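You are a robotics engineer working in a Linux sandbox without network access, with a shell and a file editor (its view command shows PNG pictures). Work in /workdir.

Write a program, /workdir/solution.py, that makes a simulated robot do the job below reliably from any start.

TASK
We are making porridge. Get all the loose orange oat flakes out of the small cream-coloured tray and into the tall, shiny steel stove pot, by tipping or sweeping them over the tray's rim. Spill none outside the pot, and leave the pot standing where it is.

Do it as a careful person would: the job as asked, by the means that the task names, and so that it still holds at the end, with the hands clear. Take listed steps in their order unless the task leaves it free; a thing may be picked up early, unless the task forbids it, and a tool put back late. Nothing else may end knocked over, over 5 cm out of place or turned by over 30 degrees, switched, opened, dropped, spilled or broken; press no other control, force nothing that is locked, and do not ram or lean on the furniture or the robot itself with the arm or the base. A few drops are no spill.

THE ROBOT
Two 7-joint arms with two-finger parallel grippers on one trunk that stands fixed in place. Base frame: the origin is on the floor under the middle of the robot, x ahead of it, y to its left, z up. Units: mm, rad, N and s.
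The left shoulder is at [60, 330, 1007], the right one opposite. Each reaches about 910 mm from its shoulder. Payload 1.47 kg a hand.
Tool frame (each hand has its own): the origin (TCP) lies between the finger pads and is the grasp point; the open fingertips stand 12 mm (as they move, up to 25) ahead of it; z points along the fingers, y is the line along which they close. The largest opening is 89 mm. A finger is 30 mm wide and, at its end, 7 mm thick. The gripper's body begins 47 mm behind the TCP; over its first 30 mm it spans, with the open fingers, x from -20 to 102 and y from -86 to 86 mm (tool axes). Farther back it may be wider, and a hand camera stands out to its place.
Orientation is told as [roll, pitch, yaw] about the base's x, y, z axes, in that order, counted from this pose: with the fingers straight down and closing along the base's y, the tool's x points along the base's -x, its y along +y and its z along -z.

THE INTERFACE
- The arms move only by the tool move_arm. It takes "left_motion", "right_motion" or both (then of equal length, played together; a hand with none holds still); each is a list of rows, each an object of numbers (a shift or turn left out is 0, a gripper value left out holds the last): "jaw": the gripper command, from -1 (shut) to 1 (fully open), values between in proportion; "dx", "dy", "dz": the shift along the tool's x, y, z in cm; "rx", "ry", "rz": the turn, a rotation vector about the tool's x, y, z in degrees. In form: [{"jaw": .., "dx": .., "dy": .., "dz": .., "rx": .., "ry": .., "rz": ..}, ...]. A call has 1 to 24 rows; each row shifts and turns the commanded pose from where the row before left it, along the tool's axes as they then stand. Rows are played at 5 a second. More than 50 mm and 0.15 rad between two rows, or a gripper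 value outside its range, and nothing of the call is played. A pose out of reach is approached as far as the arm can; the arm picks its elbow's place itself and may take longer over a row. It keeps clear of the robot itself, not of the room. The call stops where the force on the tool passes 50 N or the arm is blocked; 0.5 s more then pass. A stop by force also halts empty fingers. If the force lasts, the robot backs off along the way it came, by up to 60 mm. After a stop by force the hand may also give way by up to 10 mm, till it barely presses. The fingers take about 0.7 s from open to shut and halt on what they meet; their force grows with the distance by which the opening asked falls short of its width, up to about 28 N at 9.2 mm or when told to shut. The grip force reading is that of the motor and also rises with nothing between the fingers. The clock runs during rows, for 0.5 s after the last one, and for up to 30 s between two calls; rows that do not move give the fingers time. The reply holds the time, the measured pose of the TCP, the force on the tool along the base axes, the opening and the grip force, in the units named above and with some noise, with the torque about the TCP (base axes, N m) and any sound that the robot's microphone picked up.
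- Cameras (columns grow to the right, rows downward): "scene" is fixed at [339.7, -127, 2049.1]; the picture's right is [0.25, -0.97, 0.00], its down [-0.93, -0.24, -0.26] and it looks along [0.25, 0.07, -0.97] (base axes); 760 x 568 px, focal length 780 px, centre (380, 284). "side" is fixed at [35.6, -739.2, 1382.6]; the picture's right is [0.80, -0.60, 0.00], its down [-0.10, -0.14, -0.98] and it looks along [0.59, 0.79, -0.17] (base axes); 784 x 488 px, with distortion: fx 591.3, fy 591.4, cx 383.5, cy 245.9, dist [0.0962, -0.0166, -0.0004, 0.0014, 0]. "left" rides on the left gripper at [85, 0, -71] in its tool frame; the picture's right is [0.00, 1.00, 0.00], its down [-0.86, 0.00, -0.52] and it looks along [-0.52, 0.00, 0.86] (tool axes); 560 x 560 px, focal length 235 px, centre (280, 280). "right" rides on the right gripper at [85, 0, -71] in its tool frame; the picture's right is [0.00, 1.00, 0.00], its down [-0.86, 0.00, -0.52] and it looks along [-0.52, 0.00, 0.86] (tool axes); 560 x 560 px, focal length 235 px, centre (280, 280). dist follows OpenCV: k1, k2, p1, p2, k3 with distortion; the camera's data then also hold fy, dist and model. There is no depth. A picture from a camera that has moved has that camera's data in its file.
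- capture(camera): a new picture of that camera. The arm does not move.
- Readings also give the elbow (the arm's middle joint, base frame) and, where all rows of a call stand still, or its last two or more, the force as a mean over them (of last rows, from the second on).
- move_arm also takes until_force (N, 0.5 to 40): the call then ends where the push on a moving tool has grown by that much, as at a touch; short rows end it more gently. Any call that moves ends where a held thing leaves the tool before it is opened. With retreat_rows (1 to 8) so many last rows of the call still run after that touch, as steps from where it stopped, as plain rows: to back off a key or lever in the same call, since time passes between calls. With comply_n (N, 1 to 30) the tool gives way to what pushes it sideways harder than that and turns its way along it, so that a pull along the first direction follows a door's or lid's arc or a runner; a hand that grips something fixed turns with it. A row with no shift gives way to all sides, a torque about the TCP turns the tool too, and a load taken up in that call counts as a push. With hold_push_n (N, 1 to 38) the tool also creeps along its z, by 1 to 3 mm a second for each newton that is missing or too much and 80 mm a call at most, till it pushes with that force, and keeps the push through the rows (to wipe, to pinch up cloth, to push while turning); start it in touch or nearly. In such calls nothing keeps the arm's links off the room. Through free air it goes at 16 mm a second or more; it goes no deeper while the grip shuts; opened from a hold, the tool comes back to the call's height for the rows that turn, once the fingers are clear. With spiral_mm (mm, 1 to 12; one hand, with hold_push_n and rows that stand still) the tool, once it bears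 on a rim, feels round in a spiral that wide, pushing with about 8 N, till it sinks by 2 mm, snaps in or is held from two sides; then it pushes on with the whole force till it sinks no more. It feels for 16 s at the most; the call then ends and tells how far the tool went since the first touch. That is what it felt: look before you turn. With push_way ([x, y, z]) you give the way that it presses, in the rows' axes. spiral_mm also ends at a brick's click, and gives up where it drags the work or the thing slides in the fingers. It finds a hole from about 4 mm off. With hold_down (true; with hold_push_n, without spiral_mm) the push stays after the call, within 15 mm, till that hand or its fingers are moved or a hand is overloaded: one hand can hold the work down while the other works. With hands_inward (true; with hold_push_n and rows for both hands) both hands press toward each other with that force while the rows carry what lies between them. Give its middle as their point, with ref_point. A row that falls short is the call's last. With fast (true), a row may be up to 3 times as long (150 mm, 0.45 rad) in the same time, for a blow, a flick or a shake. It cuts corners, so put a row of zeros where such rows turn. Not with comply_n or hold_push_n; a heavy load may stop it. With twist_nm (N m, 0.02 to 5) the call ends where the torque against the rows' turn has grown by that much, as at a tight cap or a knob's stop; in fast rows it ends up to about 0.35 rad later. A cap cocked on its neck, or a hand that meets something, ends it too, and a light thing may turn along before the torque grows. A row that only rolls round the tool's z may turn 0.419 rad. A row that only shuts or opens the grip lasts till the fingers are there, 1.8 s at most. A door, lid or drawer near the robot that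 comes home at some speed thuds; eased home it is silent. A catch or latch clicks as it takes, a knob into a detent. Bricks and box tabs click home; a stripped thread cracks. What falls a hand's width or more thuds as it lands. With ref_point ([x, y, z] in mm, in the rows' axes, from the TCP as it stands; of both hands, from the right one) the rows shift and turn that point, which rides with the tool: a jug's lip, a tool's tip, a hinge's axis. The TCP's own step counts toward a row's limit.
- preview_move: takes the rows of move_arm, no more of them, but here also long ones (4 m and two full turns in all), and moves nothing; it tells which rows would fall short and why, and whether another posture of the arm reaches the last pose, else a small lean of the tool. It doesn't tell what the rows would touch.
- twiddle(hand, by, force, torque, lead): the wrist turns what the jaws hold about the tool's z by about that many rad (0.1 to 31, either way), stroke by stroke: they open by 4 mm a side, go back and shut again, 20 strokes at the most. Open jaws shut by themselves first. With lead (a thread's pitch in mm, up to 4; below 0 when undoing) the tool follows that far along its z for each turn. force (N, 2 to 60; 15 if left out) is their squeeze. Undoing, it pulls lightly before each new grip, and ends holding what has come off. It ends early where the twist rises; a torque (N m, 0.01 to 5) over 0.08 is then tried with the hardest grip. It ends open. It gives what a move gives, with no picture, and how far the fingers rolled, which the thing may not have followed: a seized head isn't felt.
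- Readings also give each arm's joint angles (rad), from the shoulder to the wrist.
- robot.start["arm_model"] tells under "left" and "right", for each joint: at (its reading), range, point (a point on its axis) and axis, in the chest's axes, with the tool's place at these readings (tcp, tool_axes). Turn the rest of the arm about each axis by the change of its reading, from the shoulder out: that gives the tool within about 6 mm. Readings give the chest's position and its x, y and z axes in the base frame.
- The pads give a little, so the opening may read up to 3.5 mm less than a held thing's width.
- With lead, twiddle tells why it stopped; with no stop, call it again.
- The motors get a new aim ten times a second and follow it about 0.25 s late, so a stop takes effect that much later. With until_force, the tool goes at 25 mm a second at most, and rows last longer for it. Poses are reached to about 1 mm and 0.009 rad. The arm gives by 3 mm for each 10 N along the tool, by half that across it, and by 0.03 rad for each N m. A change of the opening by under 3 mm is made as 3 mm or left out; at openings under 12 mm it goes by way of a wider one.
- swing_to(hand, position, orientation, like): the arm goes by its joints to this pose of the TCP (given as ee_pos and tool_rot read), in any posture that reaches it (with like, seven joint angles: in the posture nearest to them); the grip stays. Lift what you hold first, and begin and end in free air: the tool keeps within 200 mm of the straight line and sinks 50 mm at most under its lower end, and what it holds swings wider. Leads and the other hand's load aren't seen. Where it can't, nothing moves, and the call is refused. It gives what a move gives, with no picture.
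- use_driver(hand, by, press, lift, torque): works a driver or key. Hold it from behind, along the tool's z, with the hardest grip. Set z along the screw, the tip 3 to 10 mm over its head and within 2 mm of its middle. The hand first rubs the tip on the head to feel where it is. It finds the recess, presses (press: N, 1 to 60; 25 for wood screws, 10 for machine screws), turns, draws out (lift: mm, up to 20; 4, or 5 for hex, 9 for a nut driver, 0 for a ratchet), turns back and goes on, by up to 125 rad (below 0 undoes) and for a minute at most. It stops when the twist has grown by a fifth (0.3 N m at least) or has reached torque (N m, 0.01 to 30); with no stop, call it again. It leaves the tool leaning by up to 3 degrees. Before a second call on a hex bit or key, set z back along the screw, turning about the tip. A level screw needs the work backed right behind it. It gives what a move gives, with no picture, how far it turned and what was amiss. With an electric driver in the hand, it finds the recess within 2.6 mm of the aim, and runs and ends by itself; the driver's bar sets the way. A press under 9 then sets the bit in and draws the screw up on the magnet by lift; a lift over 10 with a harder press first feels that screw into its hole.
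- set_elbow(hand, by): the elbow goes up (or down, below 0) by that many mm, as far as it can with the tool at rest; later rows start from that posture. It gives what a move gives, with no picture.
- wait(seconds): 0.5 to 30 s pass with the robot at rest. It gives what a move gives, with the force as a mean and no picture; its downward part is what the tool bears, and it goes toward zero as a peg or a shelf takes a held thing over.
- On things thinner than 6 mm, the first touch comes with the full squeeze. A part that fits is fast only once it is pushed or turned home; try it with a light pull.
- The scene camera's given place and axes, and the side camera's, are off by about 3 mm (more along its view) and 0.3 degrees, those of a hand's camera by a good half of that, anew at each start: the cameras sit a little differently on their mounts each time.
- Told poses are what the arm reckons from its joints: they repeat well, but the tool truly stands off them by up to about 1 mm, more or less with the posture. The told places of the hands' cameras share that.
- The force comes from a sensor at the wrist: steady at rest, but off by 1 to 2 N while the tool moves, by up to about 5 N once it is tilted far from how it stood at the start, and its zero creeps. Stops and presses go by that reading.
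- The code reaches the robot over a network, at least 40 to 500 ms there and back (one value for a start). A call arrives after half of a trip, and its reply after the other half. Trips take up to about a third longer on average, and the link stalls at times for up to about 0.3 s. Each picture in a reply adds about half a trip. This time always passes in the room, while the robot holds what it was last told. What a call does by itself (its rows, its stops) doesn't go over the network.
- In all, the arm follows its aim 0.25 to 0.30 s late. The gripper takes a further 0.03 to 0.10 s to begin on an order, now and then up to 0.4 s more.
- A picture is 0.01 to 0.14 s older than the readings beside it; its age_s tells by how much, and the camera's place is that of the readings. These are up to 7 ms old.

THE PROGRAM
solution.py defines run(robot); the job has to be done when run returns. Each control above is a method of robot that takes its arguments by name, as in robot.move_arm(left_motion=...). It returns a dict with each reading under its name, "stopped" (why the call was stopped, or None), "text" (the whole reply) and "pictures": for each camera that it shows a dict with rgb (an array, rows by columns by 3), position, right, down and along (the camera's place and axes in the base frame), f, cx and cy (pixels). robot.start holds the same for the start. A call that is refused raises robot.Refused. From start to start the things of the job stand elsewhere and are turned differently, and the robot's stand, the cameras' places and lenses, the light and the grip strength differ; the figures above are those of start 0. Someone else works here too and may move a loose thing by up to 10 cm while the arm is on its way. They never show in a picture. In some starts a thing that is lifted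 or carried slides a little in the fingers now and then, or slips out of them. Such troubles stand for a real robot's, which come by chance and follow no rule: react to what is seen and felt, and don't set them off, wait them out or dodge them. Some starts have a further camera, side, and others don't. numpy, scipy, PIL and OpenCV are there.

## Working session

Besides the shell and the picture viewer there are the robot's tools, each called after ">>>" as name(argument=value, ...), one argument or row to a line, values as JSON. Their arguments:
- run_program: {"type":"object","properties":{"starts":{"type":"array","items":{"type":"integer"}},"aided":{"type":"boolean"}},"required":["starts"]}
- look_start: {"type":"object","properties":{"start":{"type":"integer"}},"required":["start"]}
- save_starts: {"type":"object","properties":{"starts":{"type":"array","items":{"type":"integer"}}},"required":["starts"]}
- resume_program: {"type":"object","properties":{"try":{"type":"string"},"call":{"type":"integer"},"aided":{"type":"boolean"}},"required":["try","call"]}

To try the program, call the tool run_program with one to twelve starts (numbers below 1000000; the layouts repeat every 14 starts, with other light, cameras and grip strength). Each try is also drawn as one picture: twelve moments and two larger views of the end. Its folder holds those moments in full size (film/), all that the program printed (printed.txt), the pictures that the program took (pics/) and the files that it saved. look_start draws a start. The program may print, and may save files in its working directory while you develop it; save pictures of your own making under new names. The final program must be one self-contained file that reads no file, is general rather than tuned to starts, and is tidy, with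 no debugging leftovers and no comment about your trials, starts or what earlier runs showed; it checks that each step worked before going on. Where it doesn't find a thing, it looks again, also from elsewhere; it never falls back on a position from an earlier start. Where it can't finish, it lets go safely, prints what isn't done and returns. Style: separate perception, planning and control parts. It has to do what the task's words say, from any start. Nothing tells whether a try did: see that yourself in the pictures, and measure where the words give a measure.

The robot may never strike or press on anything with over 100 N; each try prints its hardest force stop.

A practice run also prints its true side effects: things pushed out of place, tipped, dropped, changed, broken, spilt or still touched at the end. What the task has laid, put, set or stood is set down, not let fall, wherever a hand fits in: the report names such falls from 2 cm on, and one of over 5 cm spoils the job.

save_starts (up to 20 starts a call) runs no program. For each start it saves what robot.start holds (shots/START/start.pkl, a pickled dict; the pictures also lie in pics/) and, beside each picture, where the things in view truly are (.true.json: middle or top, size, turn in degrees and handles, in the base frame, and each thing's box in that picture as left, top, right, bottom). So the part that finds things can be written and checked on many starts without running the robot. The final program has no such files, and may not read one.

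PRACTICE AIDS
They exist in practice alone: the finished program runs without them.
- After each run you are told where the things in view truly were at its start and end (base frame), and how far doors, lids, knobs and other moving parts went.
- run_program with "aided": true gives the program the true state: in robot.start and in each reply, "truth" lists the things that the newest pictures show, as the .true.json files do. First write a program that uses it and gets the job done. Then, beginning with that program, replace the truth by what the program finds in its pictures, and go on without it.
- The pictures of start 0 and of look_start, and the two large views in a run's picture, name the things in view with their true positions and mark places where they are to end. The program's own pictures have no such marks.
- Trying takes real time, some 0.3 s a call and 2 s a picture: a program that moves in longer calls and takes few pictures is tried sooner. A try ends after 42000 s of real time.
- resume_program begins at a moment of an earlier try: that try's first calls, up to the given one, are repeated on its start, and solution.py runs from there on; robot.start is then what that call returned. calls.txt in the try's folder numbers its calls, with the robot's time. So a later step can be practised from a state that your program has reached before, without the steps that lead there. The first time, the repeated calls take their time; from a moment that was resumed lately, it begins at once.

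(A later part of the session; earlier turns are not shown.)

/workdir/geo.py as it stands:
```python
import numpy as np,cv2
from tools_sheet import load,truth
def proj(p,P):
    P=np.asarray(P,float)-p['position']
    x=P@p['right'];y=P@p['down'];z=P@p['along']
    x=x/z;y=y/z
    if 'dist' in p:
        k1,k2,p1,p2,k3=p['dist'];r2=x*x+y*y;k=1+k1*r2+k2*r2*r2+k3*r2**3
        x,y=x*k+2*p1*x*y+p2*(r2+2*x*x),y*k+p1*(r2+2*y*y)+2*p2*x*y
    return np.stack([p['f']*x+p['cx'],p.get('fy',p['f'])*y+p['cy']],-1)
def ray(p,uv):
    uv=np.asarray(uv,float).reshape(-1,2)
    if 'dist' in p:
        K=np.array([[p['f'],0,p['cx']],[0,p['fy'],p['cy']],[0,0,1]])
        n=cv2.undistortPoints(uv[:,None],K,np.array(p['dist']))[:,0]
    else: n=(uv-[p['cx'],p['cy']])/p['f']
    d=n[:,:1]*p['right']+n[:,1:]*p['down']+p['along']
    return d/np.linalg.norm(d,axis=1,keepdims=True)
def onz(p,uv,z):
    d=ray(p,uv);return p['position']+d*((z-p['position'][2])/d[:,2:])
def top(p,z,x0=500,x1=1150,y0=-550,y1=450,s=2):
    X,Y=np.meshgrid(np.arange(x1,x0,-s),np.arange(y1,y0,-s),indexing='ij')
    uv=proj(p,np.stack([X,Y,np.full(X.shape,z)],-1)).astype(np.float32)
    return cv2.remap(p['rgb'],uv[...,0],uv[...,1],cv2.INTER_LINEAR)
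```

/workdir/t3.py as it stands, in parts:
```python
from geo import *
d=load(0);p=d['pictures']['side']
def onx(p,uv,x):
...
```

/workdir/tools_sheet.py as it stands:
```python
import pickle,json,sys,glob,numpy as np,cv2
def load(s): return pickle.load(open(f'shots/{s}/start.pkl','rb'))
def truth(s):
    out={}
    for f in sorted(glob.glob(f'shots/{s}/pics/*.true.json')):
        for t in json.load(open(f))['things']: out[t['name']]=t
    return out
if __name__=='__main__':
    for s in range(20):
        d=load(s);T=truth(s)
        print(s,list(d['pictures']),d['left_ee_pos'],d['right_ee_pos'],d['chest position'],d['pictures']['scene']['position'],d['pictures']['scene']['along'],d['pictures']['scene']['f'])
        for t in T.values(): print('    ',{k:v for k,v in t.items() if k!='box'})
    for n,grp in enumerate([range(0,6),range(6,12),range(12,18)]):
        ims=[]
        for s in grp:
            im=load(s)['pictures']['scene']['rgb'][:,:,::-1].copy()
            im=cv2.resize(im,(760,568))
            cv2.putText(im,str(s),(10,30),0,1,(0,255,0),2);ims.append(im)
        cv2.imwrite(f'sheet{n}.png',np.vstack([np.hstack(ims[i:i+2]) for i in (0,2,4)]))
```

View /workdir/v.png

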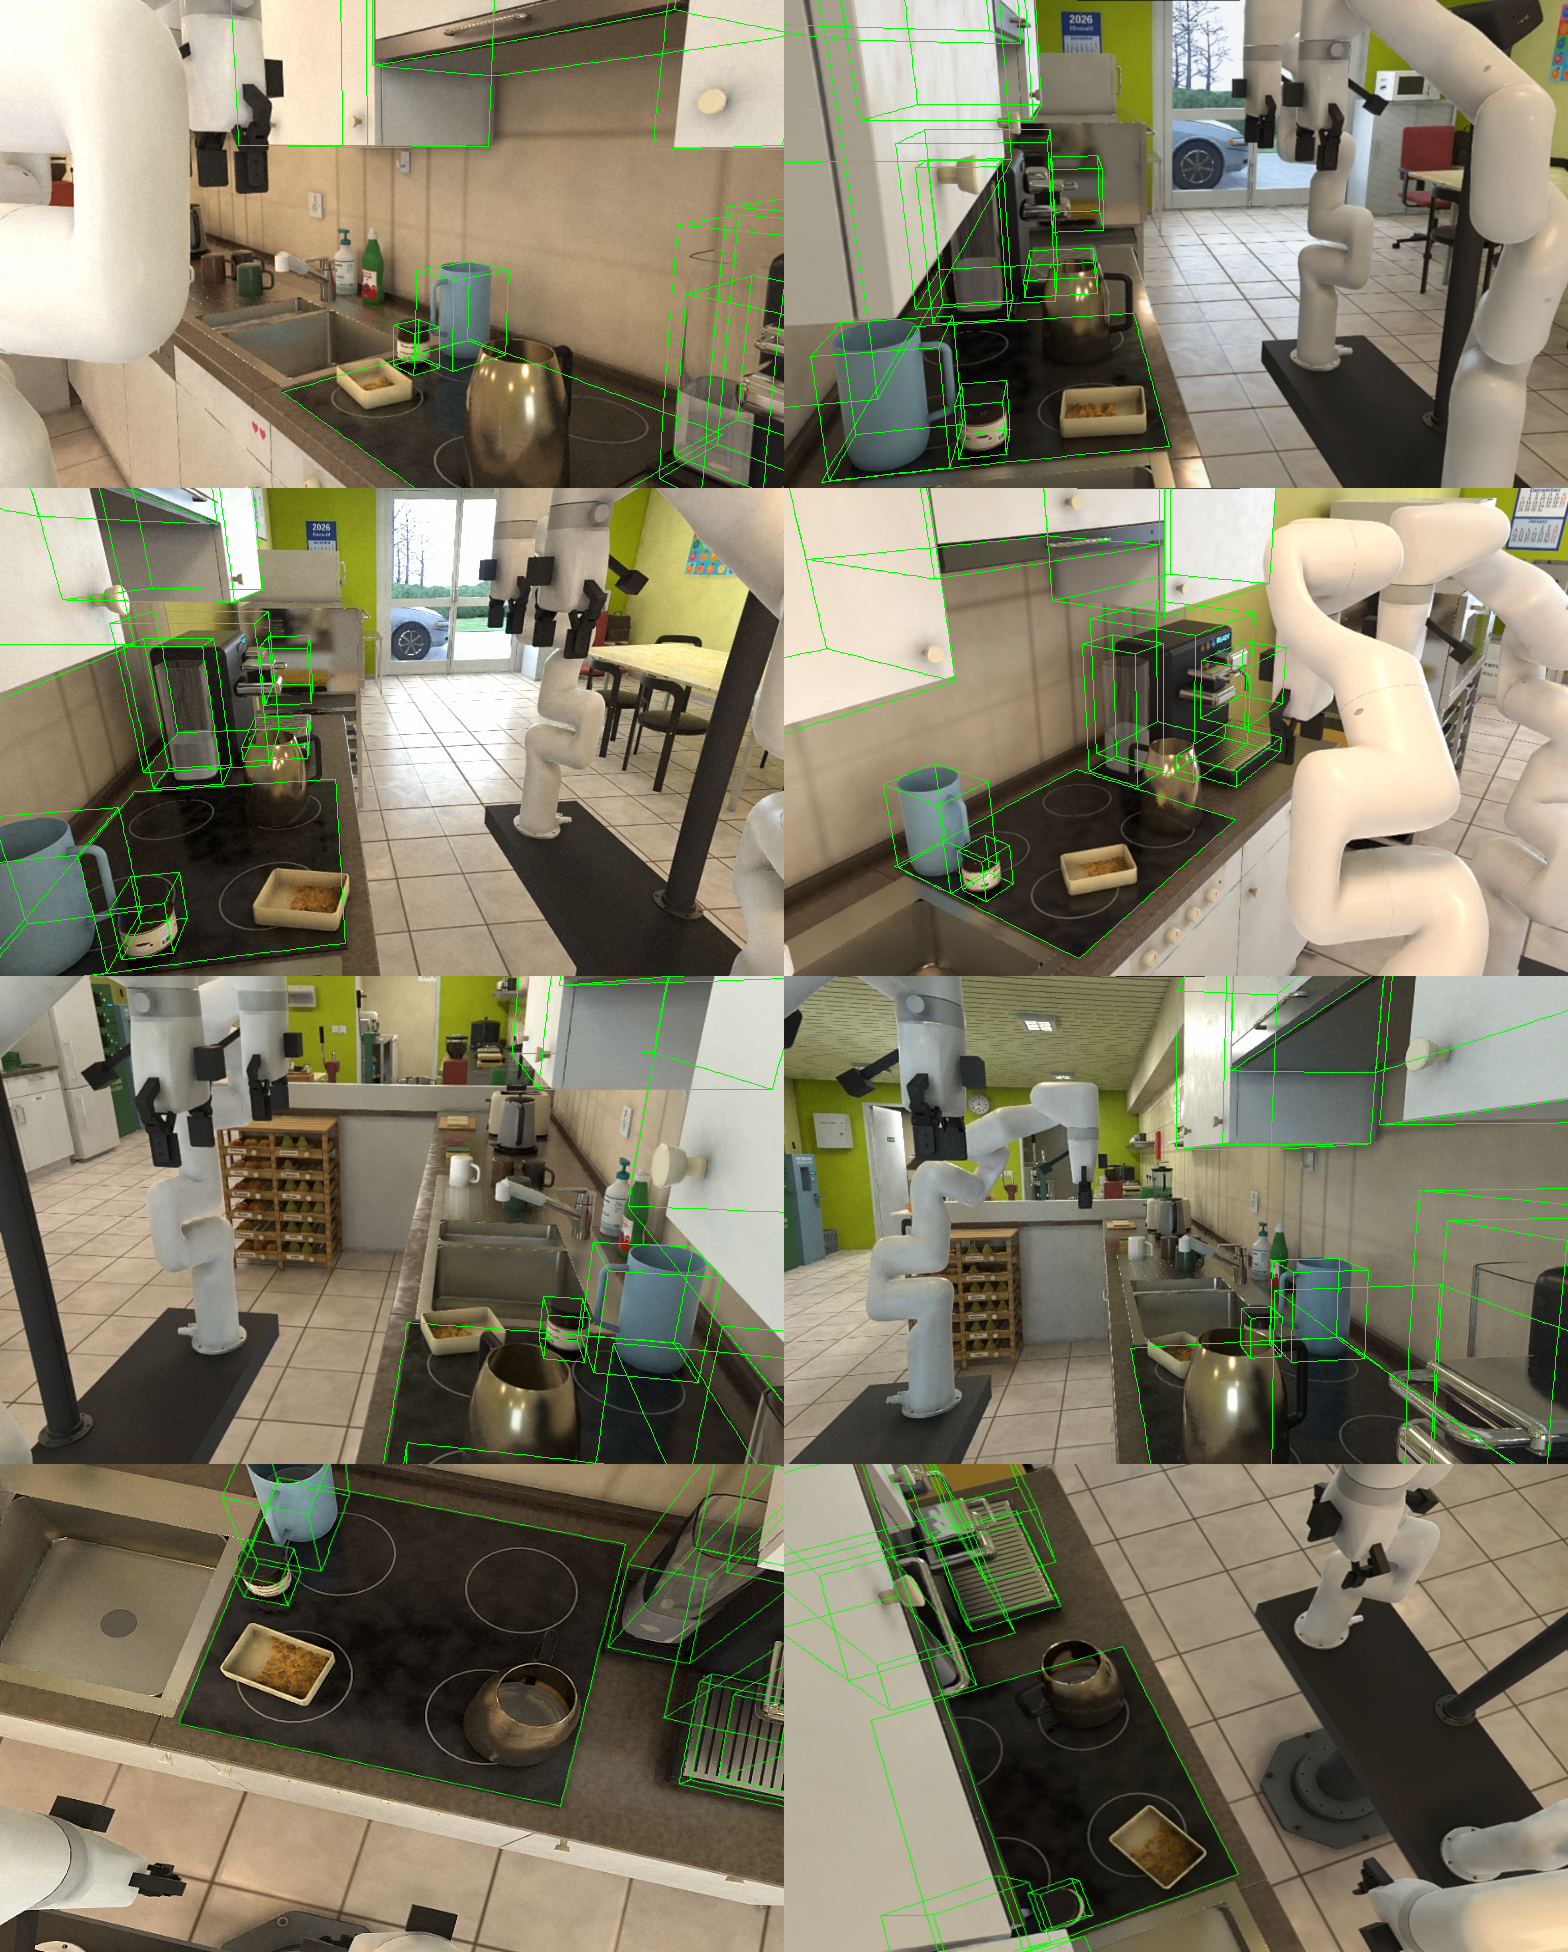

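```bash
cd /workdir; cat > t4.py <<'E'
from geo import *
def crop(s,cam,hand,plane,S=4,half=(110,110),cz=-110):
    d=load(s);p=d['pictures'][cam];t=np.array(d[hand+'_ee_pos']);R=np.diag([-1,1,-1.])
    A,B=np.meshgrid(np.arange(-150,150,.5),np.arange(-330,50,.5))
    P=np.zeros(A.shape+(3,));P[...,plane]=A;P[...,2]=B
    uv=proj(p,t+P@R.T).astype(np.float32)
    im=cv2.remap(p['rgb'],uv[...,0],uv[...,1],cv2.INTER_CUBIC)[:,:,::-1].copy()
    im=(255*(im/255.)**0.7).astype(np.uint8)
    for a in range(-150,150,50): cv2.line(im,((a+150)*2,0),((a+150)*2,760),(0,200,0));cv2.putText(im,str(a),((a+150)*2,750),0,.5,(0,0,255))
    for b in range(-300,50,50): cv2.line(im,(0,(b+330)*2),(600,(b+330)*2),(0,200,0));cv2.putText(im,str(b),(0,(b+330)*2),0,.5,(0,0,255))
    return im
cv2.imwrite('v.png',np.hstack([crop(9,'side','right',0),crop(9,'side','left',0),crop(0,'side','right',1)]))
E
python3 t4.py
```

```text
(no output)
```

View /workdir/v.png

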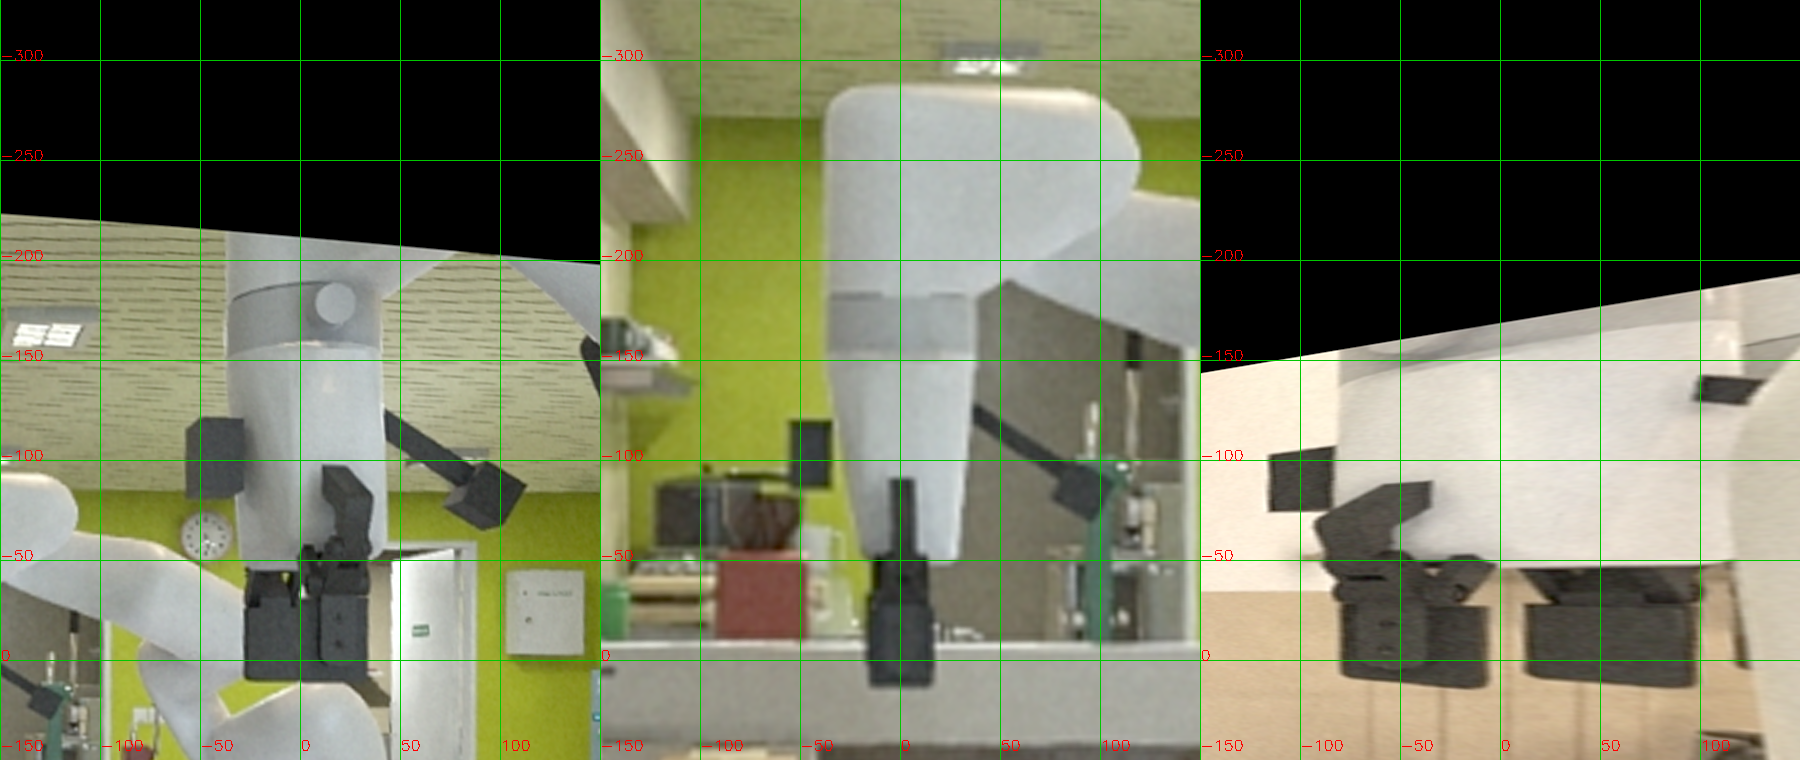

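```bash
cd /workdir; cat > t5.py <<'E'
from geo import *
ims=[];ims2=[]
for s in [0,3,7,10,14]:
    d=load(s);T=truth(s);t=T['steel stove pot'];a=np.radians(t['yaw']);c=np.array(t['centre'][:2])-25.5*np.array([np.cos(a),np.sin(a)])
    im=top(d['pictures']['scene'],1094,c[0]-90,c[0]+90,c[1]-90,c[1]+90,.5)[:,:,::-1].copy()
    im=(255*(im/255.)**0.6).astype(np.uint8)
    for k in range(-50,51,10): cv2.line(im,(180+2*k,176),(180+2*k,184),(0,255,0));cv2.line(im,(176,180+2*k),(184,180+2*k),(0,255,0))
    ims.append(im)
    t=T['nut tray'];c=t['centre']
    im=top(d['pictures']['scene'],939,c[0]-90,c[0]+90,c[1]-90,c[1]+90,.5)[:,:,::-1].copy()
    a=np.radians(t['yaw']);R=np.array([[np.cos(a),-np.sin(a)],[np.sin(a),np.cos(a)]])
    P=np.array([[70,50],[-70,50],[-70,-50],[70,-50]])@R.T
    cv2.polylines(im,[(180-2*P[:,::-1]).astype(np.int32)],True,(0,255,0))
    ims2.append(im)
p=load(0)['pictures']['side']
cv2.imwrite('v.png',np.vstack([np.hstack(ims),np.hstack(ims2)]))
E
python3 t5.py
```

```text
(no output)
```

View /workdir/v.png

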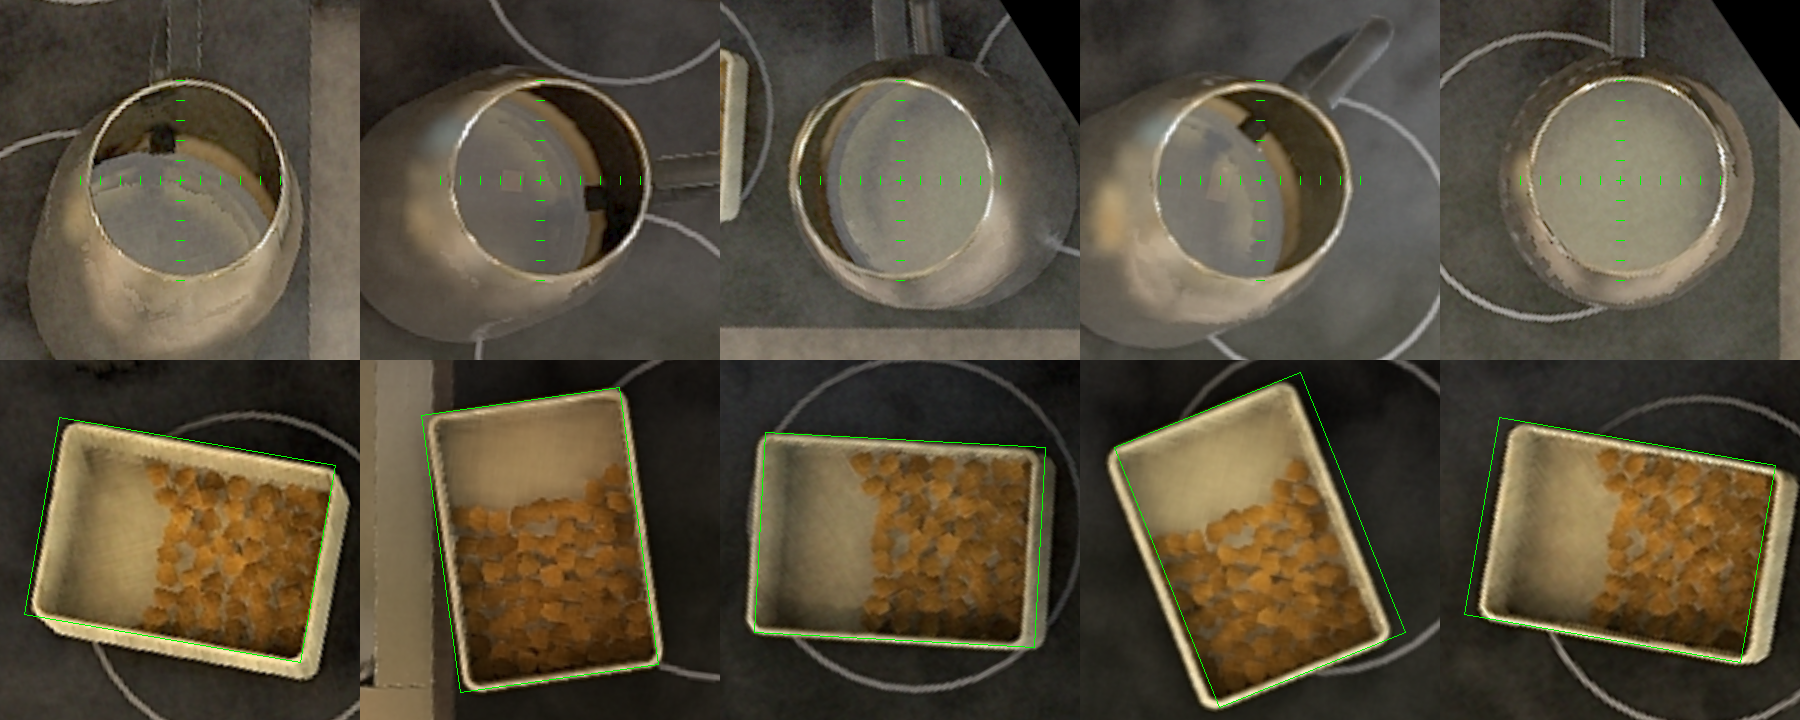

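```bash
mkdir -p /workdir/parts; cd /workdir; cat > parts/0_head.py <<'E'
"""Tip the oat flakes from the cream tray into the steel pot.

One hand pinches a wall of the tray, carries it to the pot, rolls a corner of it
into the pot's mouth until it is empty, and sets it back where it stood.
Poses are 4x4 matrices in the base frame; lengths are in mm and angles in rad.
"""
from dataclasses import dataclass, replace
from itertools import product

import cv2
import numpy as np
from scipy import ndimage, optimize
from scipy.spatial.transform import Rotation

# ======================================================================================
# What is known of the things, and geometry
# ======================================================================================

HANDS = ("left", "right")
WORKTOP_Z = 904.0

# The tray's frame lies in the middle of its rim, x along its length and z upward.
TRAY_HALF = np.array([70.0, 50.0])
TRAY_HEIGHT = 35.0
TRAY_WALL = 3.5
TRAY_CORNER = 6.0

# The pot is told by the middle of its mouth.
POT_HEIGHT = 190.0
POT_MOUTH = 49.0
POT_BELLY = 73.0
POT_HANDLE = 125.0

UP = np.array([0.0, 0.0, 1.0])


def pose(rotation=None, position=(0.0, 0.0, 0.0)):
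    """The pose, or the stack of poses, with these rotations and positions."""
    rotation = np.eye(3) if rotation is None else np.asarray(rotation)
    position = np.asarray(position, float)
    out = np.zeros(np.broadcast_shapes(rotation.shape[:-2], position.shape[:-1]) + (4, 4))
    out[..., :3, :3], out[..., :3, 3], out[..., 3, 3] = rotation, position, 1.0
    return out


def turn(axis, angle):
    """The rotation matrices about one unit axis by any array of angles."""
    x, y, z = axis
    cross = np.array([[0.0, -z, y], [z, 0.0, -x], [-y, x, 0.0]])
    angle = np.asarray(angle, float)[..., None, None]
    return np.eye(3) + np.sin(angle) * cross + (1.0 - np.cos(angle)) * (cross @ cross)


def carry(frame, points):
    """Points (n, 3) given in a frame, or in each of a stack of frames, as the parent has them."""
    return np.asarray(points) @ np.swapaxes(frame[..., :3, :3], -1, -2) + frame[..., None, :3, 3]


def shifted(frame, shift):
    return pose(frame[..., :3, :3], frame[..., :3, 3] + shift)


def rotvec(matrix):
    return Rotation.from_matrix(matrix).as_rotvec()


def gap(a, b):
    """The distance and the angle between two poses."""
    return np.linalg.norm(a[:3, 3] - b[:3, 3]), np.linalg.norm(rotvec(a[:3, :3].T @ b[:3, :3]))


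def heading_of(frame):
    return np.arctan2(frame[..., 1, 0], frame[..., 0, 0])


def wrap(angle):
    return (angle + np.pi) % (2.0 * np.pi) - np.pi


def tray_outline(inset=0.0, spacing=4.0, z=0.0):
    """Points round the tray, so far inside its outer face, and their outward normals."""
    points, normals = [], []
    straight = TRAY_HALF - TRAY_CORNER
    for quarter, signs in enumerate([(1, 1), (-1, 1), (-1, -1), (1, -1)]):
        centre = straight * signs
        for angle in (quarter + np.array([0.25, 0.5, 0.75])) * np.pi / 2.0:
            points.append(centre)
            normals.append([np.cos(angle), np.sin(angle)])
        normal = np.round([np.cos((quarter + 1) * np.pi / 2.0), np.sin((quarter + 1) * np.pi / 2.0)])
        length = 2.0 * straight[quarter % 2]
        for along in np.linspace(0.0, length, int(length / spacing) + 1):
            points.append(centre + along * np.array([-normal[1], normal[0]]))
            normals.append(normal)
    normals = np.array(normals)
    points = np.array(points) + normals * (TRAY_CORNER - inset)
    return np.c_[points, np.full(len(points), z)], np.c_[normals, np.zeros(len(points))]


E
cat > parts/2_kin.py <<'E'
# ======================================================================================
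# Planning
# ======================================================================================

class Arm:
    """The kinematics of one arm, for many postures at a time."""

    def __init__(self, start, hand):
        model = start["arm_model"][hand]
        chest = pose(np.array(start["chest axes"]).T, start["chest position"])
        axes = np.array(model["axis"]) @ chest[:3, :3].T
        tool_axes = Rotation.from_matrix(np.array(model["tool_axes"]).T).as_matrix()
        self.axes = axes / np.linalg.norm(axes, axis=1, keepdims=True)
        self.points = carry(chest, model["point"])
        self.tool = chest @ pose(tool_axes, model["tcp"])
        self.zero = np.array(model["at"])
        self.low, self.high = np.array(model["range"]).T
        self.shoulder = self.points[1]

    def forward(self, q):
        """The tool's poses, and a point on each joint's axis and that axis, for postures (n, 7)."""
        rotation, shift = np.tile(np.eye(3), (len(q), 1, 1)), np.zeros((len(q), 3))
        points, axes = [], []
        for i in range(7):
            points.append(rotation @ self.points[i] + shift)
            axes.append(rotation @ self.axes[i])
            rotation = rotation @ turn(self.axes[i], q[:, i] - self.zero[i])
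            shift = points[-1] - rotation @ self.points[i]
        return pose(rotation, shift) @ self.tool, np.stack(points, 1), np.stack(axes, 1)

    def follow(self, q, target, rounds=4):
        """Move postures by the least joint motion to the targets; also gives what is missed, in mm."""
        lever = 250.0
        for remaining in range(rounds, -1, -1):
            tool, points, axes = self.forward(q)
            twist = rotvec(target[..., :3, :3] @ np.swapaxes(tool[:, :3, :3], 1, 2))
            error = np.c_[(target[..., :3, 3] - tool[:, :3, 3]) / lever, twist]
            if not remaining:
                return q, np.linalg.norm(error, axis=1) * lever, points
            rows = np.concatenate([np.cross(axes, tool[:, None, :3, 3] - points) / lever, axes], 2)
            normal = np.swapaxes(rows, 1, 2) @ rows + 0.003 * np.eye(6)
            step = (rows @ np.linalg.solve(normal, error[..., None]))[..., 0]
            step /= np.maximum(1.0, np.abs(step).max(1, keepdims=True) / 0.5)
            q = np.clip(q + step, self.low, self.high)

    def slack(self, q):
        """How far the nearest joint is from its limit, a stretched elbow counting as one."""
        return np.minimum(np.minimum(q - self.low, self.high - q).min(1), 2.75 - q[:, 3])


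E
python3 - <<'E'
exec(open('parts/0_head.py').read());exec(open('parts/2_kin.py').read())
from tools_sheet import *
d=load(0);A=Arm(d,'left');d9=load(9)
print(A.forward(np.array([d9['left_joint angles']]))[0].round(3),d9['left_ee_pos'])
for q4 in np.arange(2.0,3.15,.1):
    q=A.zero.copy();q[3]=q4
    t,p,a=A.forward(q[None]);print(round(q4,2),np.linalg.norm(p[0,4]-p[0,1]).round())
print(tray_outline(spacing=40)[0].round(1))
E
```

```text
[[[-1.000000e+00  3.000000e-03 -0.000000e+00  4.334000e+02]
  [ 3.000000e-03  1.000000e+00  0.000000e+00  3.294040e+02]
  [ 0.000000e+00  0.000000e+00 -1.000000e+00  1.229692e+03]
  [ 0.000000e+00  0.000000e+00  0.000000e+00  1.000000e+00]]] [433.3, 329.6, 1229.9]
2.0 454.0
2.1 430.0
2.2 405.0
2.3 380.0
2.4 353.0
2.5 326.0
2.6 298.0
2.7 269.0
2.8 240.0
2.9 211.0
3.0 181.0
3.1 151.0
[[ 69.5  46.3   0. ]
 [ 68.2  48.2   0. ]
 [ 66.3  49.5   0. ]
 [ 64.   50.    0. ]
 [ 21.3  50.    0. ]
 [-21.3  50.    0. ]
 [-64.   50.    0. ]
 [-66.3  49.5   0. ]
 [-68.2  48.2   0. ]
 [-69.5  46.3   0. ]
 [-70.   44.    0. ]
 [-70.    0.    0. ]
 [-70.  -44.    0. ]
 [-69.5 -46.3   0. ]
 [-68.2 -48.2   0. ]
 [-66.3 -49.5   0. ]
 [-64.  -50.    0. ]
 [-21.3 -50.    0. ]
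 [ 21.3 -50.    0. ]
 [ 64.  -50.    0. ]
 [ 66.3 -49.5   0. ]
 [ 68.2 -48.2   0. ]
 [ 69.5 -46.3   0. ]
 [ 70.  -44.    0. ]
 [ 70.    0.    0. ]
 [ 70.   44.    0. ]]
```

```bash
cd /workdir; sed -i 's/2.75 - q\[:, 3\])/q[:, 3] - 0.55)/' parts/2_kin.py
cat > parts/3_plan.py <<'E'
# Boxes round what stands near the hob and hangs over it. Their x and y count from the
# middle of the hob's front edge and their z from the worktop.
FIXTURES = np.array([
    [(-45, -2000, -900), (600, 2000, 0)],      # worktop and base units
    [(525, -2000, 0), (700, 2000, 1200)],      # back wall
    [(195, -320, 625), (600, 300, 1200)],      # cooker hood with its handle
    [(205, 285, 465), (600, 2000, 1200)],      # wall cupboards, left
    [(205, -2000, 465), (600, -310, 1200)],    # wall cupboards, right
    [(290, -420, 0), (480, -290, 370)],        # water tank
    [(230, -730, 0), (530, -400, 390)],        # coffee machine
    [(120, -660, 170), (240, -440, 340)],      # its spouts
    [(75, -730, 0), (270, -435, 50)],          # its drip tray
    [(250, 190, 0), (330, 270, 92)],           # jar
    [(330, 160, 0), (505, 290, 200)],          # jug
], float)

# Balls (x, y, z, radius) round the hand, in the tool's frame.
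HAND_BALLS = np.array([
    (0, 35, -50, 22), (0, -35, -50, 22), (0, 52, -70, 22), (0, -52, -70, 22), (0, 0, -72, 30),
    (0, 22, -110, 38), (0, -22, -110, 38), (0, 0, -165, 42), (0, 0, -210, 42), (0, 0, -250, 46),
    (-42, 0, -102, 26), (92, 0, -83, 25), (58, 0, -110, 14),
], float)
TRAY_BALLS = np.array([(x, y, -17.5, 17.5) for x in (-58, 0, 58) for y in (-38, 38)])

FINGER_TIP = 25.0
FINGER_HALF = 16.0
HOVER = 70.0
FULL_TILT = np.radians(142.0)


@dataclass(frozen=True)
class Room:
    """What the arm has to keep clear of."""
    hob: np.ndarray
    pot: np.ndarray

    def fixture_distance(self, points):
        local = points[..., None, :] - self.hob
        outside = np.maximum(FIXTURES[:, 0] - local, local - FIXTURES[:, 1])
        inside = np.minimum(outside.max(-1), 0.0)
        return (np.linalg.norm(np.maximum(outside, 0.0), axis=-1) + inside).min(-1)

    def pot_distance(self, points):
        """The distance to the pot, with its handle taken to point any way."""
        out = np.linalg.norm(points[..., :2] - self.pot[:2], axis=-1) - POT_HANDLE
        over = points[..., 2] - self.pot[2]
        return np.hypot(np.maximum(out, 0.0), np.maximum(over, 0.0)) + np.minimum(np.maximum(out, over), 0.0)

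    def clearance(self, tool, joints):
        """The least gap between the room and the hand or forearm, for each of many postures."""
        share = np.array([0.0, 0.25, 0.5, 0.75, 1.0])[:, None]
        forearm = joints[:, None, 4] * (1.0 - share) + joints[:, None, 3] * share
        centres = np.concatenate([carry(tool, HAND_BALLS[:, :3]), forearm], 1)
        radii = np.r_[HAND_BALLS[:, 3], 70.0, 75.0, 70.0, 65.0, 80.0]
        return (np.minimum(self.fixture_distance(centres), self.pot_distance(centres)) - radii).min(1)


@dataclass(frozen=True)
class Grasp:
    """A pinch on one wall: the wall's outward normal, the way the fingers point along it, their lean."""
    normal: np.ndarray
    ahead: np.ndarray
    lean: float

    @property
    def tool(self):
        """The tool's pose in the tray's frame."""
        sin, cos = np.sin(self.lean), np.cos(self.lean)
        x, z = cos * self.ahead + sin * UP, sin * self.ahead - cos * UP
        across, along = np.abs(self.normal[:2]) @ TRAY_HALF, np.abs(self.ahead[:2]) @ TRAY_HALF
        depth, from_end = 22.0, 40.0
        place = (self.normal * (across - TRAY_WALL / 2.0) - self.ahead * (along - from_end)
                 + UP * (FINGER_TIP * cos + FINGER_HALF * sin - depth))
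        return pose(np.c_[x, np.cross(z, x), z], place)


@dataclass(frozen=True)
class Pour:
    """A way to tip the tray over one corner.

    downhill is the direction in the tray's frame that is tipped down; heading is where
    that direction points in the room at no tilt, and swing is how far it turns till full tilt.
    """
    corner: np.ndarray
    downhill: float
    heading: float
    swing: float

    @property
    def lip(self):
        """The point of the rim that the flakes run over, in the tray's frame."""
        return np.r_[self.corner * (TRAY_HALF - TRAY_WALL - 0.5), 0.0]

    def profile(self, tilts):
        """The tray's poses about the pot's mouth, for a heading of zero, dipped as deep as is safe."""
        leeway = 7.0
        rotation = turn((0, 1, 0), tilts) @ turn(UP, -self.downhill)
        ahead = np.interp(np.degrees(tilts), [60.0, 90.0, 140.0], [6.0, 4.0, -10.0])
        shell = np.vstack([tray_outline(spacing=2.0, z=z)[0] for z in np.linspace(0.0, -TRAY_HEIGHT, 8)])
        points = carry(pose(rotation, np.c_[ahead, 0.0 * ahead, 0.0 * ahead]), shell - self.lip)
        inward = np.maximum(POT_MOUTH - np.linalg.norm(points[..., :2], axis=-1), 0.0)
        needed = np.sqrt(np.maximum(leeway ** 2 - inward ** 2, 0.0)) - points[..., 2]
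        height = np.where(inward < leeway, needed, -np.inf).max(1)
        return pose(rotation, np.c_[ahead, 0.0 * ahead, height] - rotation @ self.lip)

    def poses(self, pot, tilts, profile=None):
        """The tray's poses in the room at these tilts."""
        tilts = np.asarray(tilts, float)
        profile = self.profile(tilts) if profile is None else profile
        return pose(turn(UP, self.heading + self.swing * tilts / FULL_TILT), pot) @ profile


@dataclass(frozen=True)
class Plan:
    """One hand's way through the job; roll and spin are the turns about the upright on the way
    to the tray and from there to the pot."""
    hand: str
    grasp: Grasp
    pour: Pour
    roll: float
    spin: float
    cost: float


def blend(start, goal, spin, count):
    """Poses after start up to goal, (count, ..., 4, 4), that turn by spin about the upright on the way."""
    start, goal = np.broadcast_arrays(start, goal)
    rest = rotvec(goal[..., :3, :3] @ np.swapaxes(turn(UP, spin) @ start[..., :3, :3], -1, -2))
    return np.array([
        pose(Rotation.from_rotvec(rest * s).as_matrix() @ turn(UP, spin * s) @ start[..., :3, :3],
             start[..., :3, 3] * (1.0 - s) + goal[..., :3, 3] * s)
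        for s in np.arange(1, count + 1) / count])


def tool_heading(tool):
    """Where the line along which the fingers close points, seen from above."""
    return np.arctan2(tool[..., 1, 1], tool[..., 0, 1])


class Trial:
    """Follows many paths of one arm at once and keeps the worst that each has met."""

    def __init__(self, arm, room, postures):
        self.arm, self.room, self.q = arm, room, postures
        self.slack = np.full(len(postures), np.inf)
        self.clearance = np.full(len(postures), np.inf)
        self.missed = np.zeros(len(postures))

    def follow(self, path, rounds=3):
        for target in path:
            self.q, missed, joints = self.arm.follow(self.q, target, rounds)
            self.slack = np.minimum(self.slack, self.arm.slack(self.q))
            self.clearance = np.minimum(self.clearance, self.room.clearance(target, joints))
            self.missed = np.maximum(self.missed, missed)
        return self

    def pick(self, index):
        chosen = Trial(self.arm, self.room, self.q[index])
        chosen.slack, chosen.clearance, chosen.missed = self.slack[index], self.clearance[index], self.missed[index]
        return chosen

    @property
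    def cost(self):
        cost = (8.0 * np.maximum(0.45 - self.slack, 0.0) ** 2 / 0.45 ** 2
                + 6.0 * np.maximum(25.0 - self.clearance, 0.0) ** 2 / 25.0 ** 2)
        return np.where((self.missed < 6.0) & (self.clearance > 2.0) & (self.slack > 0.03), cost, np.inf)


def grasp_options():
    for normal, side, lean in product([(1, 0, 0), (-1, 0, 0), (0, 1, 0), (0, -1, 0)], (1, -1), (20, 35, 50)):
        yield Grasp(np.array(normal, float), side * np.cross(UP, normal), np.radians(lean))


def pour_options(grasp):
    """The pours over the two corners that the fingers point at."""
    for side, slant in product((1, -1), (40, 50)):
        corner = (grasp.ahead + side * grasp.normal)[:2]
        downhill = np.arctan2(corner[1] * np.sin(np.radians(slant)), corner[0] * np.cos(np.radians(slant)))
        yield Pour(corner, downhill, 0.0, 0.0)


def carry_height(room):
    """The height of the tray's rim at which it passes well over the pot."""
    return room.pot[2] + TRAY_HEIGHT + 35.0


def plan_job(arms, tools, postures, room, tray, flake_end):
    """The plans that the arms can carry out, best first."""
    plans = []
    tilts = np.linspace(0.0, FULL_TILT, 9)
    for hand, arm in arms.items():
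        grasps = list(grasp_options()) * 2
        held = tray @ np.array([grasp.tool for grasp in grasps])
        roll = wrap(tool_heading(held) - tool_heading(tools[hand]))
        roll[len(roll) // 2:] -= 2.0 * np.pi * np.sign(roll[len(roll) // 2:])
        raised = shifted(held, UP * (carry_height(room) - tray[2, 3]))
        reach = Trial(arm, room, np.tile(postures[hand], (len(grasps), 1)))
        reach.follow(blend(tools[hand], raised, roll, 12))
        reach.follow(blend(raised, held, 0.0, 3)).follow(blend(held, raised, 0.0, 3))
        for index in np.flatnonzero(np.isfinite(reach.cost)):
            grasp, pours, paths = grasps[index], [], []
            for base in pour_options(grasp):
                profile = base.profile(tilts)
                for heading, swing in product(np.radians(np.arange(-180, 180, 20)), np.radians([-50, 0, 50])):
                    pours.append(replace(base, heading=heading, swing=swing))
                    paths.append(pours[-1].poses(room.pot, tilts, profile) @ grasp.tool)
            paths = np.array(paths)
            wrists = carry(paths, [(0.0, 0.0, -247.0)])[..., 0, :]
            near = np.flatnonzero(np.linalg.norm(wrists - arm.shoulder, axis=-1).max(1) < 720.0)
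            if not len(near):
                continue
            paths = np.swapaxes(paths[near], 0, 1)
            over = pose(paths[0, :, :3, :3], np.c_[paths[0, :, :2, 3], np.full(len(near), raised[index, 2, 3])])
            spin = wrap(tool_heading(over) - tool_heading(raised[index]))
            trial = reach.pick(np.full(len(near), index)).follow(blend(raised[index], over, spin, 6)).follow(paths)
            for k in np.flatnonzero(np.isfinite(trial.cost)):
                pour = pours[near[k]]
                cost = (trial.cost[k] + preference(grasp, pour, flake_end)
                        + 0.1 * abs(roll[index]) + 0.3 * abs(spin[k]))
                plans.append(Plan(hand, grasp, pour, roll[index], spin[k], cost))
    return sorted(plans, key=lambda plan: plan.cost)


def preference(grasp, pour, flake_end):
    """The cost of what makes a pour less sure, whatever the arm's posture."""
    short_wall = abs(grasp.normal[0]) > 0.5
    beside_grip = pour.corner @ grasp.normal[:2] > 0.0
    far_slide = pour.corner[0] != flake_end
    grip_in_flakes = grasp.tool[0, 3] * flake_end > 0.0
    return (2.0 * short_wall + 0.7 * far_slide + 0.5 * grip_in_flakes + 2.0 * (beside_grip and grip_in_flakes)
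            + 2.0 * (short_wall and not beside_grip) + 0.5 * abs(pour.swing))


E
cat > t6.py <<'E'
import time
for f in ['0_head','2_kin','3_plan']: exec(open(f'parts/{f}.py').read())
from tools_sheet import *
OFF={0:(530,-39),1:(530,-39),2:(625,-85),3:(530,-90),4:(578,10),5:(630,-90),6:(533,-77),7:(580,-32),8:(530,17),9:(537,-92),10:(578,-78),11:(578,-34),12:(535,-87),13:(578,5)}
def rot(d,h): return pose(Rotation.from_euler('xyz',d[h+'_tool_rot']).as_matrix()@np.diag([-1.,1,-1]),d[h+'_ee_pos'])
for s in range(14):
    d=load(s);T=truth(s);t=T['steel stove pot'];a=np.radians(t['yaw'])
    pot=np.r_[np.array(t['centre'][:2])-25.5*np.array([np.cos(a),np.sin(a)]),1094]
    t=T['nut tray'];tray=pose(turn(UP,np.radians(t['yaw'])),t['centre'][:2]+[939])
    room=Room(np.r_[OFF[s],904.],pot)
    t0=time.time()
    P=plan_job({h:Arm(d,h) for h in HANDS},{h:rot(d,h) for h in HANDS},{h:np.array(d[h+'_joint angles']) for h in HANDS},room,tray,-1)
    print(s,len(P),round(time.time()-t0,1),pot.round())
    seen=set()
    for p in P:
        k=(p.hand,tuple(p.grasp.normal),tuple(p.grasp.ahead),tuple(p.pour.corner))
        if k in seen: continue
        seen.add(k)
        print('   ',p.hand,p.grasp.normal[:2],p.grasp.ahead[:2]+0,round(np.degrees(p.grasp.lean)),'corner',p.pour.corner,'adj' if p.pour.corner@p.grasp.normal[:2]>0 else 'opp',np.degrees([p.pour.downhill,p.pour.heading,p.pour.swing,p.roll,p.spin]).round(),round(p.cost,2))
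        if len(seen)>3: break
pr=Pour(np.array([1,1.]),np.radians(45),0,0);tl=np.radians(np.arange(0,151,10))
print(np.c_[np.degrees(tl),carry(pr.profile(tl),[pr.lip])[:,0]].round(1))
E
python3 t6.py
```

```text
0 8 0.5 [ 652. -226. 1094.]
    right [-1.  0.] [ 0. -1.] 50 corner [ 1. -1.] opp [ -50.   80.   50. -190.   50.] 8.63
    right [0. 1.] [1. 0.] 35 corner [ 1. -1.] opp [ -40.  -60.  -50. -100. -100.] 9.53
1 12 0.6 [ 676. -126. 1094.]
    right [0. 1.] [-1.  0.] 50 corner [-1. -1.] opp [-140.  100.    0. -183.   63.] 1.04
2 3 0.4 [ 775. -220. 1094.]
    right [ 0. -1.] [1. 0.] 50 corner [1. 1.] opp [  50.   80.   50. -195.   45.] 3.28
3 7 0.5 [ 743. -131. 1094.]
    right [ 0. -1.] [1. 0.] 50 corner [1. 1.] opp [  50.  100.    0. -172.   42.] 2.98
    right [0. 1.] [1. 0.] 50 corner [ 1. -1.] opp [ -50.  -40.  -50. -172.    2.] 3.38
4 0 0.5 [ 737. -101. 1094.]
5 5 0.3 [ 755. -283. 1094.]
    right [0. 1.] [1. 0.] 50 corner [ 1. -1.] opp [ -50.  -60.  -50. -128.  -62.] 3.25
6 14 0.4 [ 638. -177. 1094.]
    right [ 0. -1.] [-1.  0.] 35 corner [-1.  1.] opp [ 140.  -40.  -50. -111.  -69.] 5.35
    right [1. 0.] [0. 1.] 50 corner [-1.  1.] opp [ 130.  100.    0. -201.   81.] 7.18
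7 2 0.3 [ 665.  -87. 1094.]
    left [0. 1.] [-1.  0.] 50 corner [-1. -1.] opp [-130.   40.   50.   87.   83.] 2.42
8 0 0.4 [ 735.  -69. 1094.]
9 16 0.6 [ 640. -265. 1094.]
    right [1. 0.] [0. 1.] 50 corner [-1.  1.] opp [ 130.   60.   50. -157.   -3.] 7.13
    right [-1.  0.] [0. 1.] 50 corner [1. 1.] opp [  50.  -60.  -50. -157.  -43.] 8.54
10 7 0.4 [ 716. -132. 1094.]
    right [0. 1.] [1. 0.] 50 corner [ 1. -1.] opp [ -50.  -80.    0. -158.  -52.] 2.9
11 0 0.2 [ 726.  -82. 1094.]
12 16 0.6 [ 707. -207. 1094.]
    right [ 0. -1.] [1. 0.] 50 corner [1. 1.] opp [  40.  100.    0. -162.   42.] 2.07
    right [0. 1.] [1. 0.] 50 corner [ 1. -1.] opp [ -40.  -60.  -50. -162.  -38.] 2.48
13 3 0.7 [ 728. -108. 1094.]
    right [ 0. -1.] [-1.  0.] 50 corner [-1.  1.] opp [ 130.  -40.  -50. -108.  -62.] 2.02
[[  0.    6.    0.   42. ]
 [ 10.    6.    0.   36. ]
 [ 20.    6.    0.   29.9]
 [ 30.    6.    0.   23.8]
 [ 40.    6.    0.   17.6]
 [ 50.    6.    0.   11.1]
 [ 60.    6.    0.    4.1]
 [ 70.    5.3   0.   -3.1]
 [ 80.    4.7   0.  -11.3]
 [ 90.    4.    0.  -20.6]
 [100.    1.2   0.  -28.5]
 [110.   -1.6   0.  -29.8]
 [120.   -4.4   0.  -26.3]
 [130.   -7.2   0.  -22.1]
 [140.  -10.    0.  -17.2]
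 [150.  -10.    0.  -11.4]]
```

```bash
cd /workdir; cat > t7.py <<'E'
exec(open('t6.py').read().split('for s in range')[0])
s=8
d=load(s);T=truth(s);t=T['steel stove pot'];a=np.radians(t['yaw'])
pot=np.r_[np.array(t['centre'][:2])-25.5*np.array([np.cos(a),np.sin(a)]),1094]
room=Room(np.r_[OFF[s],904.],pot)
tilts=np.linspace(0,FULL_TILT,9)
for lean in (35,50,60):
  g=Grasp(np.array([0,1.,0]),np.array([1.,0,0]),np.radians(lean))
  for base in pour_options(g):
    prof=base.profile(tilts)
    path=base.poses(pot,tilts,prof)@g.tool
    c=carry(path,HAND_BALLS[:,:3]);dd=room.pot_distance(c)-HAND_BALLS[:,3]
    best={}
    for h in HANDS:
        A=Arm(d,h)
        r=[(np.linalg.norm(carry(replace(base,heading=hh,swing=sw).poses(pot,tilts,prof)@g.tool,[(0,0,-247.)])[:,0]-A.shoulder,axis=1).max().round(),round(np.degrees(hh)),round(np.degrees(sw))) for hh in np.radians(np.arange(-180,180,10)) for sw in np.radians([-50,0,50])]
        best[h]=min(r)
    print(lean,base.corner,round(np.degrees(base.downhill)),dd.min(1).round(),dd.argmin(1),best)
E
python3 t7.py
```

```text
35 [1. 1.] 40 [ 69.  78.  81.  75.  60.  16.  -6. -13. -32.] [ 0  1  1  1  1 11 11 11 11] {'left': (np.float64(737.0), 40, 50), 'right': (np.float64(687.0), 90, 50)}
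35 [1. 1.] 50 [ 69.  72.  69.  59.  42.   9.  -8. -15. -34.] [ 0  1  1  1  1 11  1 11 11] {'left': (np.float64(705.0), 50, 50), 'right': (np.float64(654.0), 100, 50)}
35 [ 1. -1.] -40 [ 69.  97. 117. 125. 119.  76.  32.  17.   4.] [ 0  0  0  0  0 11 11 11  2] {'left': (np.float64(820.0), -100, -50), 'right': (np.float64(768.0), -50, -50)}
35 [ 1. -1.] -50 [ 69.  95. 112. 119. 111.  79.  34.  16.   2.] [ 0  0  0  0  2 11 11 11  2] {'left': (np.float64(779.0), -100, -50), 'right': (np.float64(727.0), -50, -50)}
50 [1. 1.] 40 [59. 71. 77. 75. 64. 42. 12.  4. -8.] [ 0  1  1  1  1 11 11  1  1] {'left': (np.float64(705.0), 40, 50), 'right': (np.float64(655.0), 90, 50)}
50 [1. 1.] 50 [59. 65. 65. 58. 44. 22.  1. -6. -7.] [0 1 1 1 1 1 1 1 1] {'left': (np.float64(661.0), 40, 50), 'right': (np.float64(612.0), 90, 50)}
50 [ 1. -1.] -40 [ 60.  90. 113. 125. 123. 101.  55.  33.  19.] [ 0  0  0  0  0 11 11 11  2] {'left': (np.float64(793.0), -100, -50), 'right': (np.float64(742.0), -40, -50)}
50 [ 1. -1.] -50 [ 60.  87. 108. 117. 114.  93.  55.  33.  14.] [ 0  0  0  0  0  2 11 11  2] {'left': (np.float64(744.0), -100, -50), 'right': (np.float64(694.0), -50, -50)}
60 [1. 1.] 40 [50. 64. 72. 73. 65. 46. 24. 11. -2.] [0 1 1 1 1 1 1 1 1] {'left': (np.float64(688.0), 30, 50), 'right': (np.float64(637.0), 90, 50)}
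60 [1. 1.] 50 [51. 58. 60. 56. 44. 26.  7. -1. -5.] [0 1 1 1 1 1 1 1 1] {'left': (np.float64(639.0), 40, 50), 'right': (np.float64(588.0), 90, 50)}
60 [ 1. -1.] -40 [ 52.  82. 108. 122. 123. 108.  70.  45.  30.] [ 0  0  0  0  0  0 11 11  2] {'left': (np.float64(778.0), -100, -50), 'right': (np.float64(727.0), -40, -50)}
60 [ 1. -1.] -50 [ 52.  80. 102. 115. 114.  97.  68.  45.  24.] [ 0  0  0  0  0  2 11 11  2] {'left': (np.float64(723.0), -100, -50), 'right': (np.float64(673.0), -40, -50)}
```

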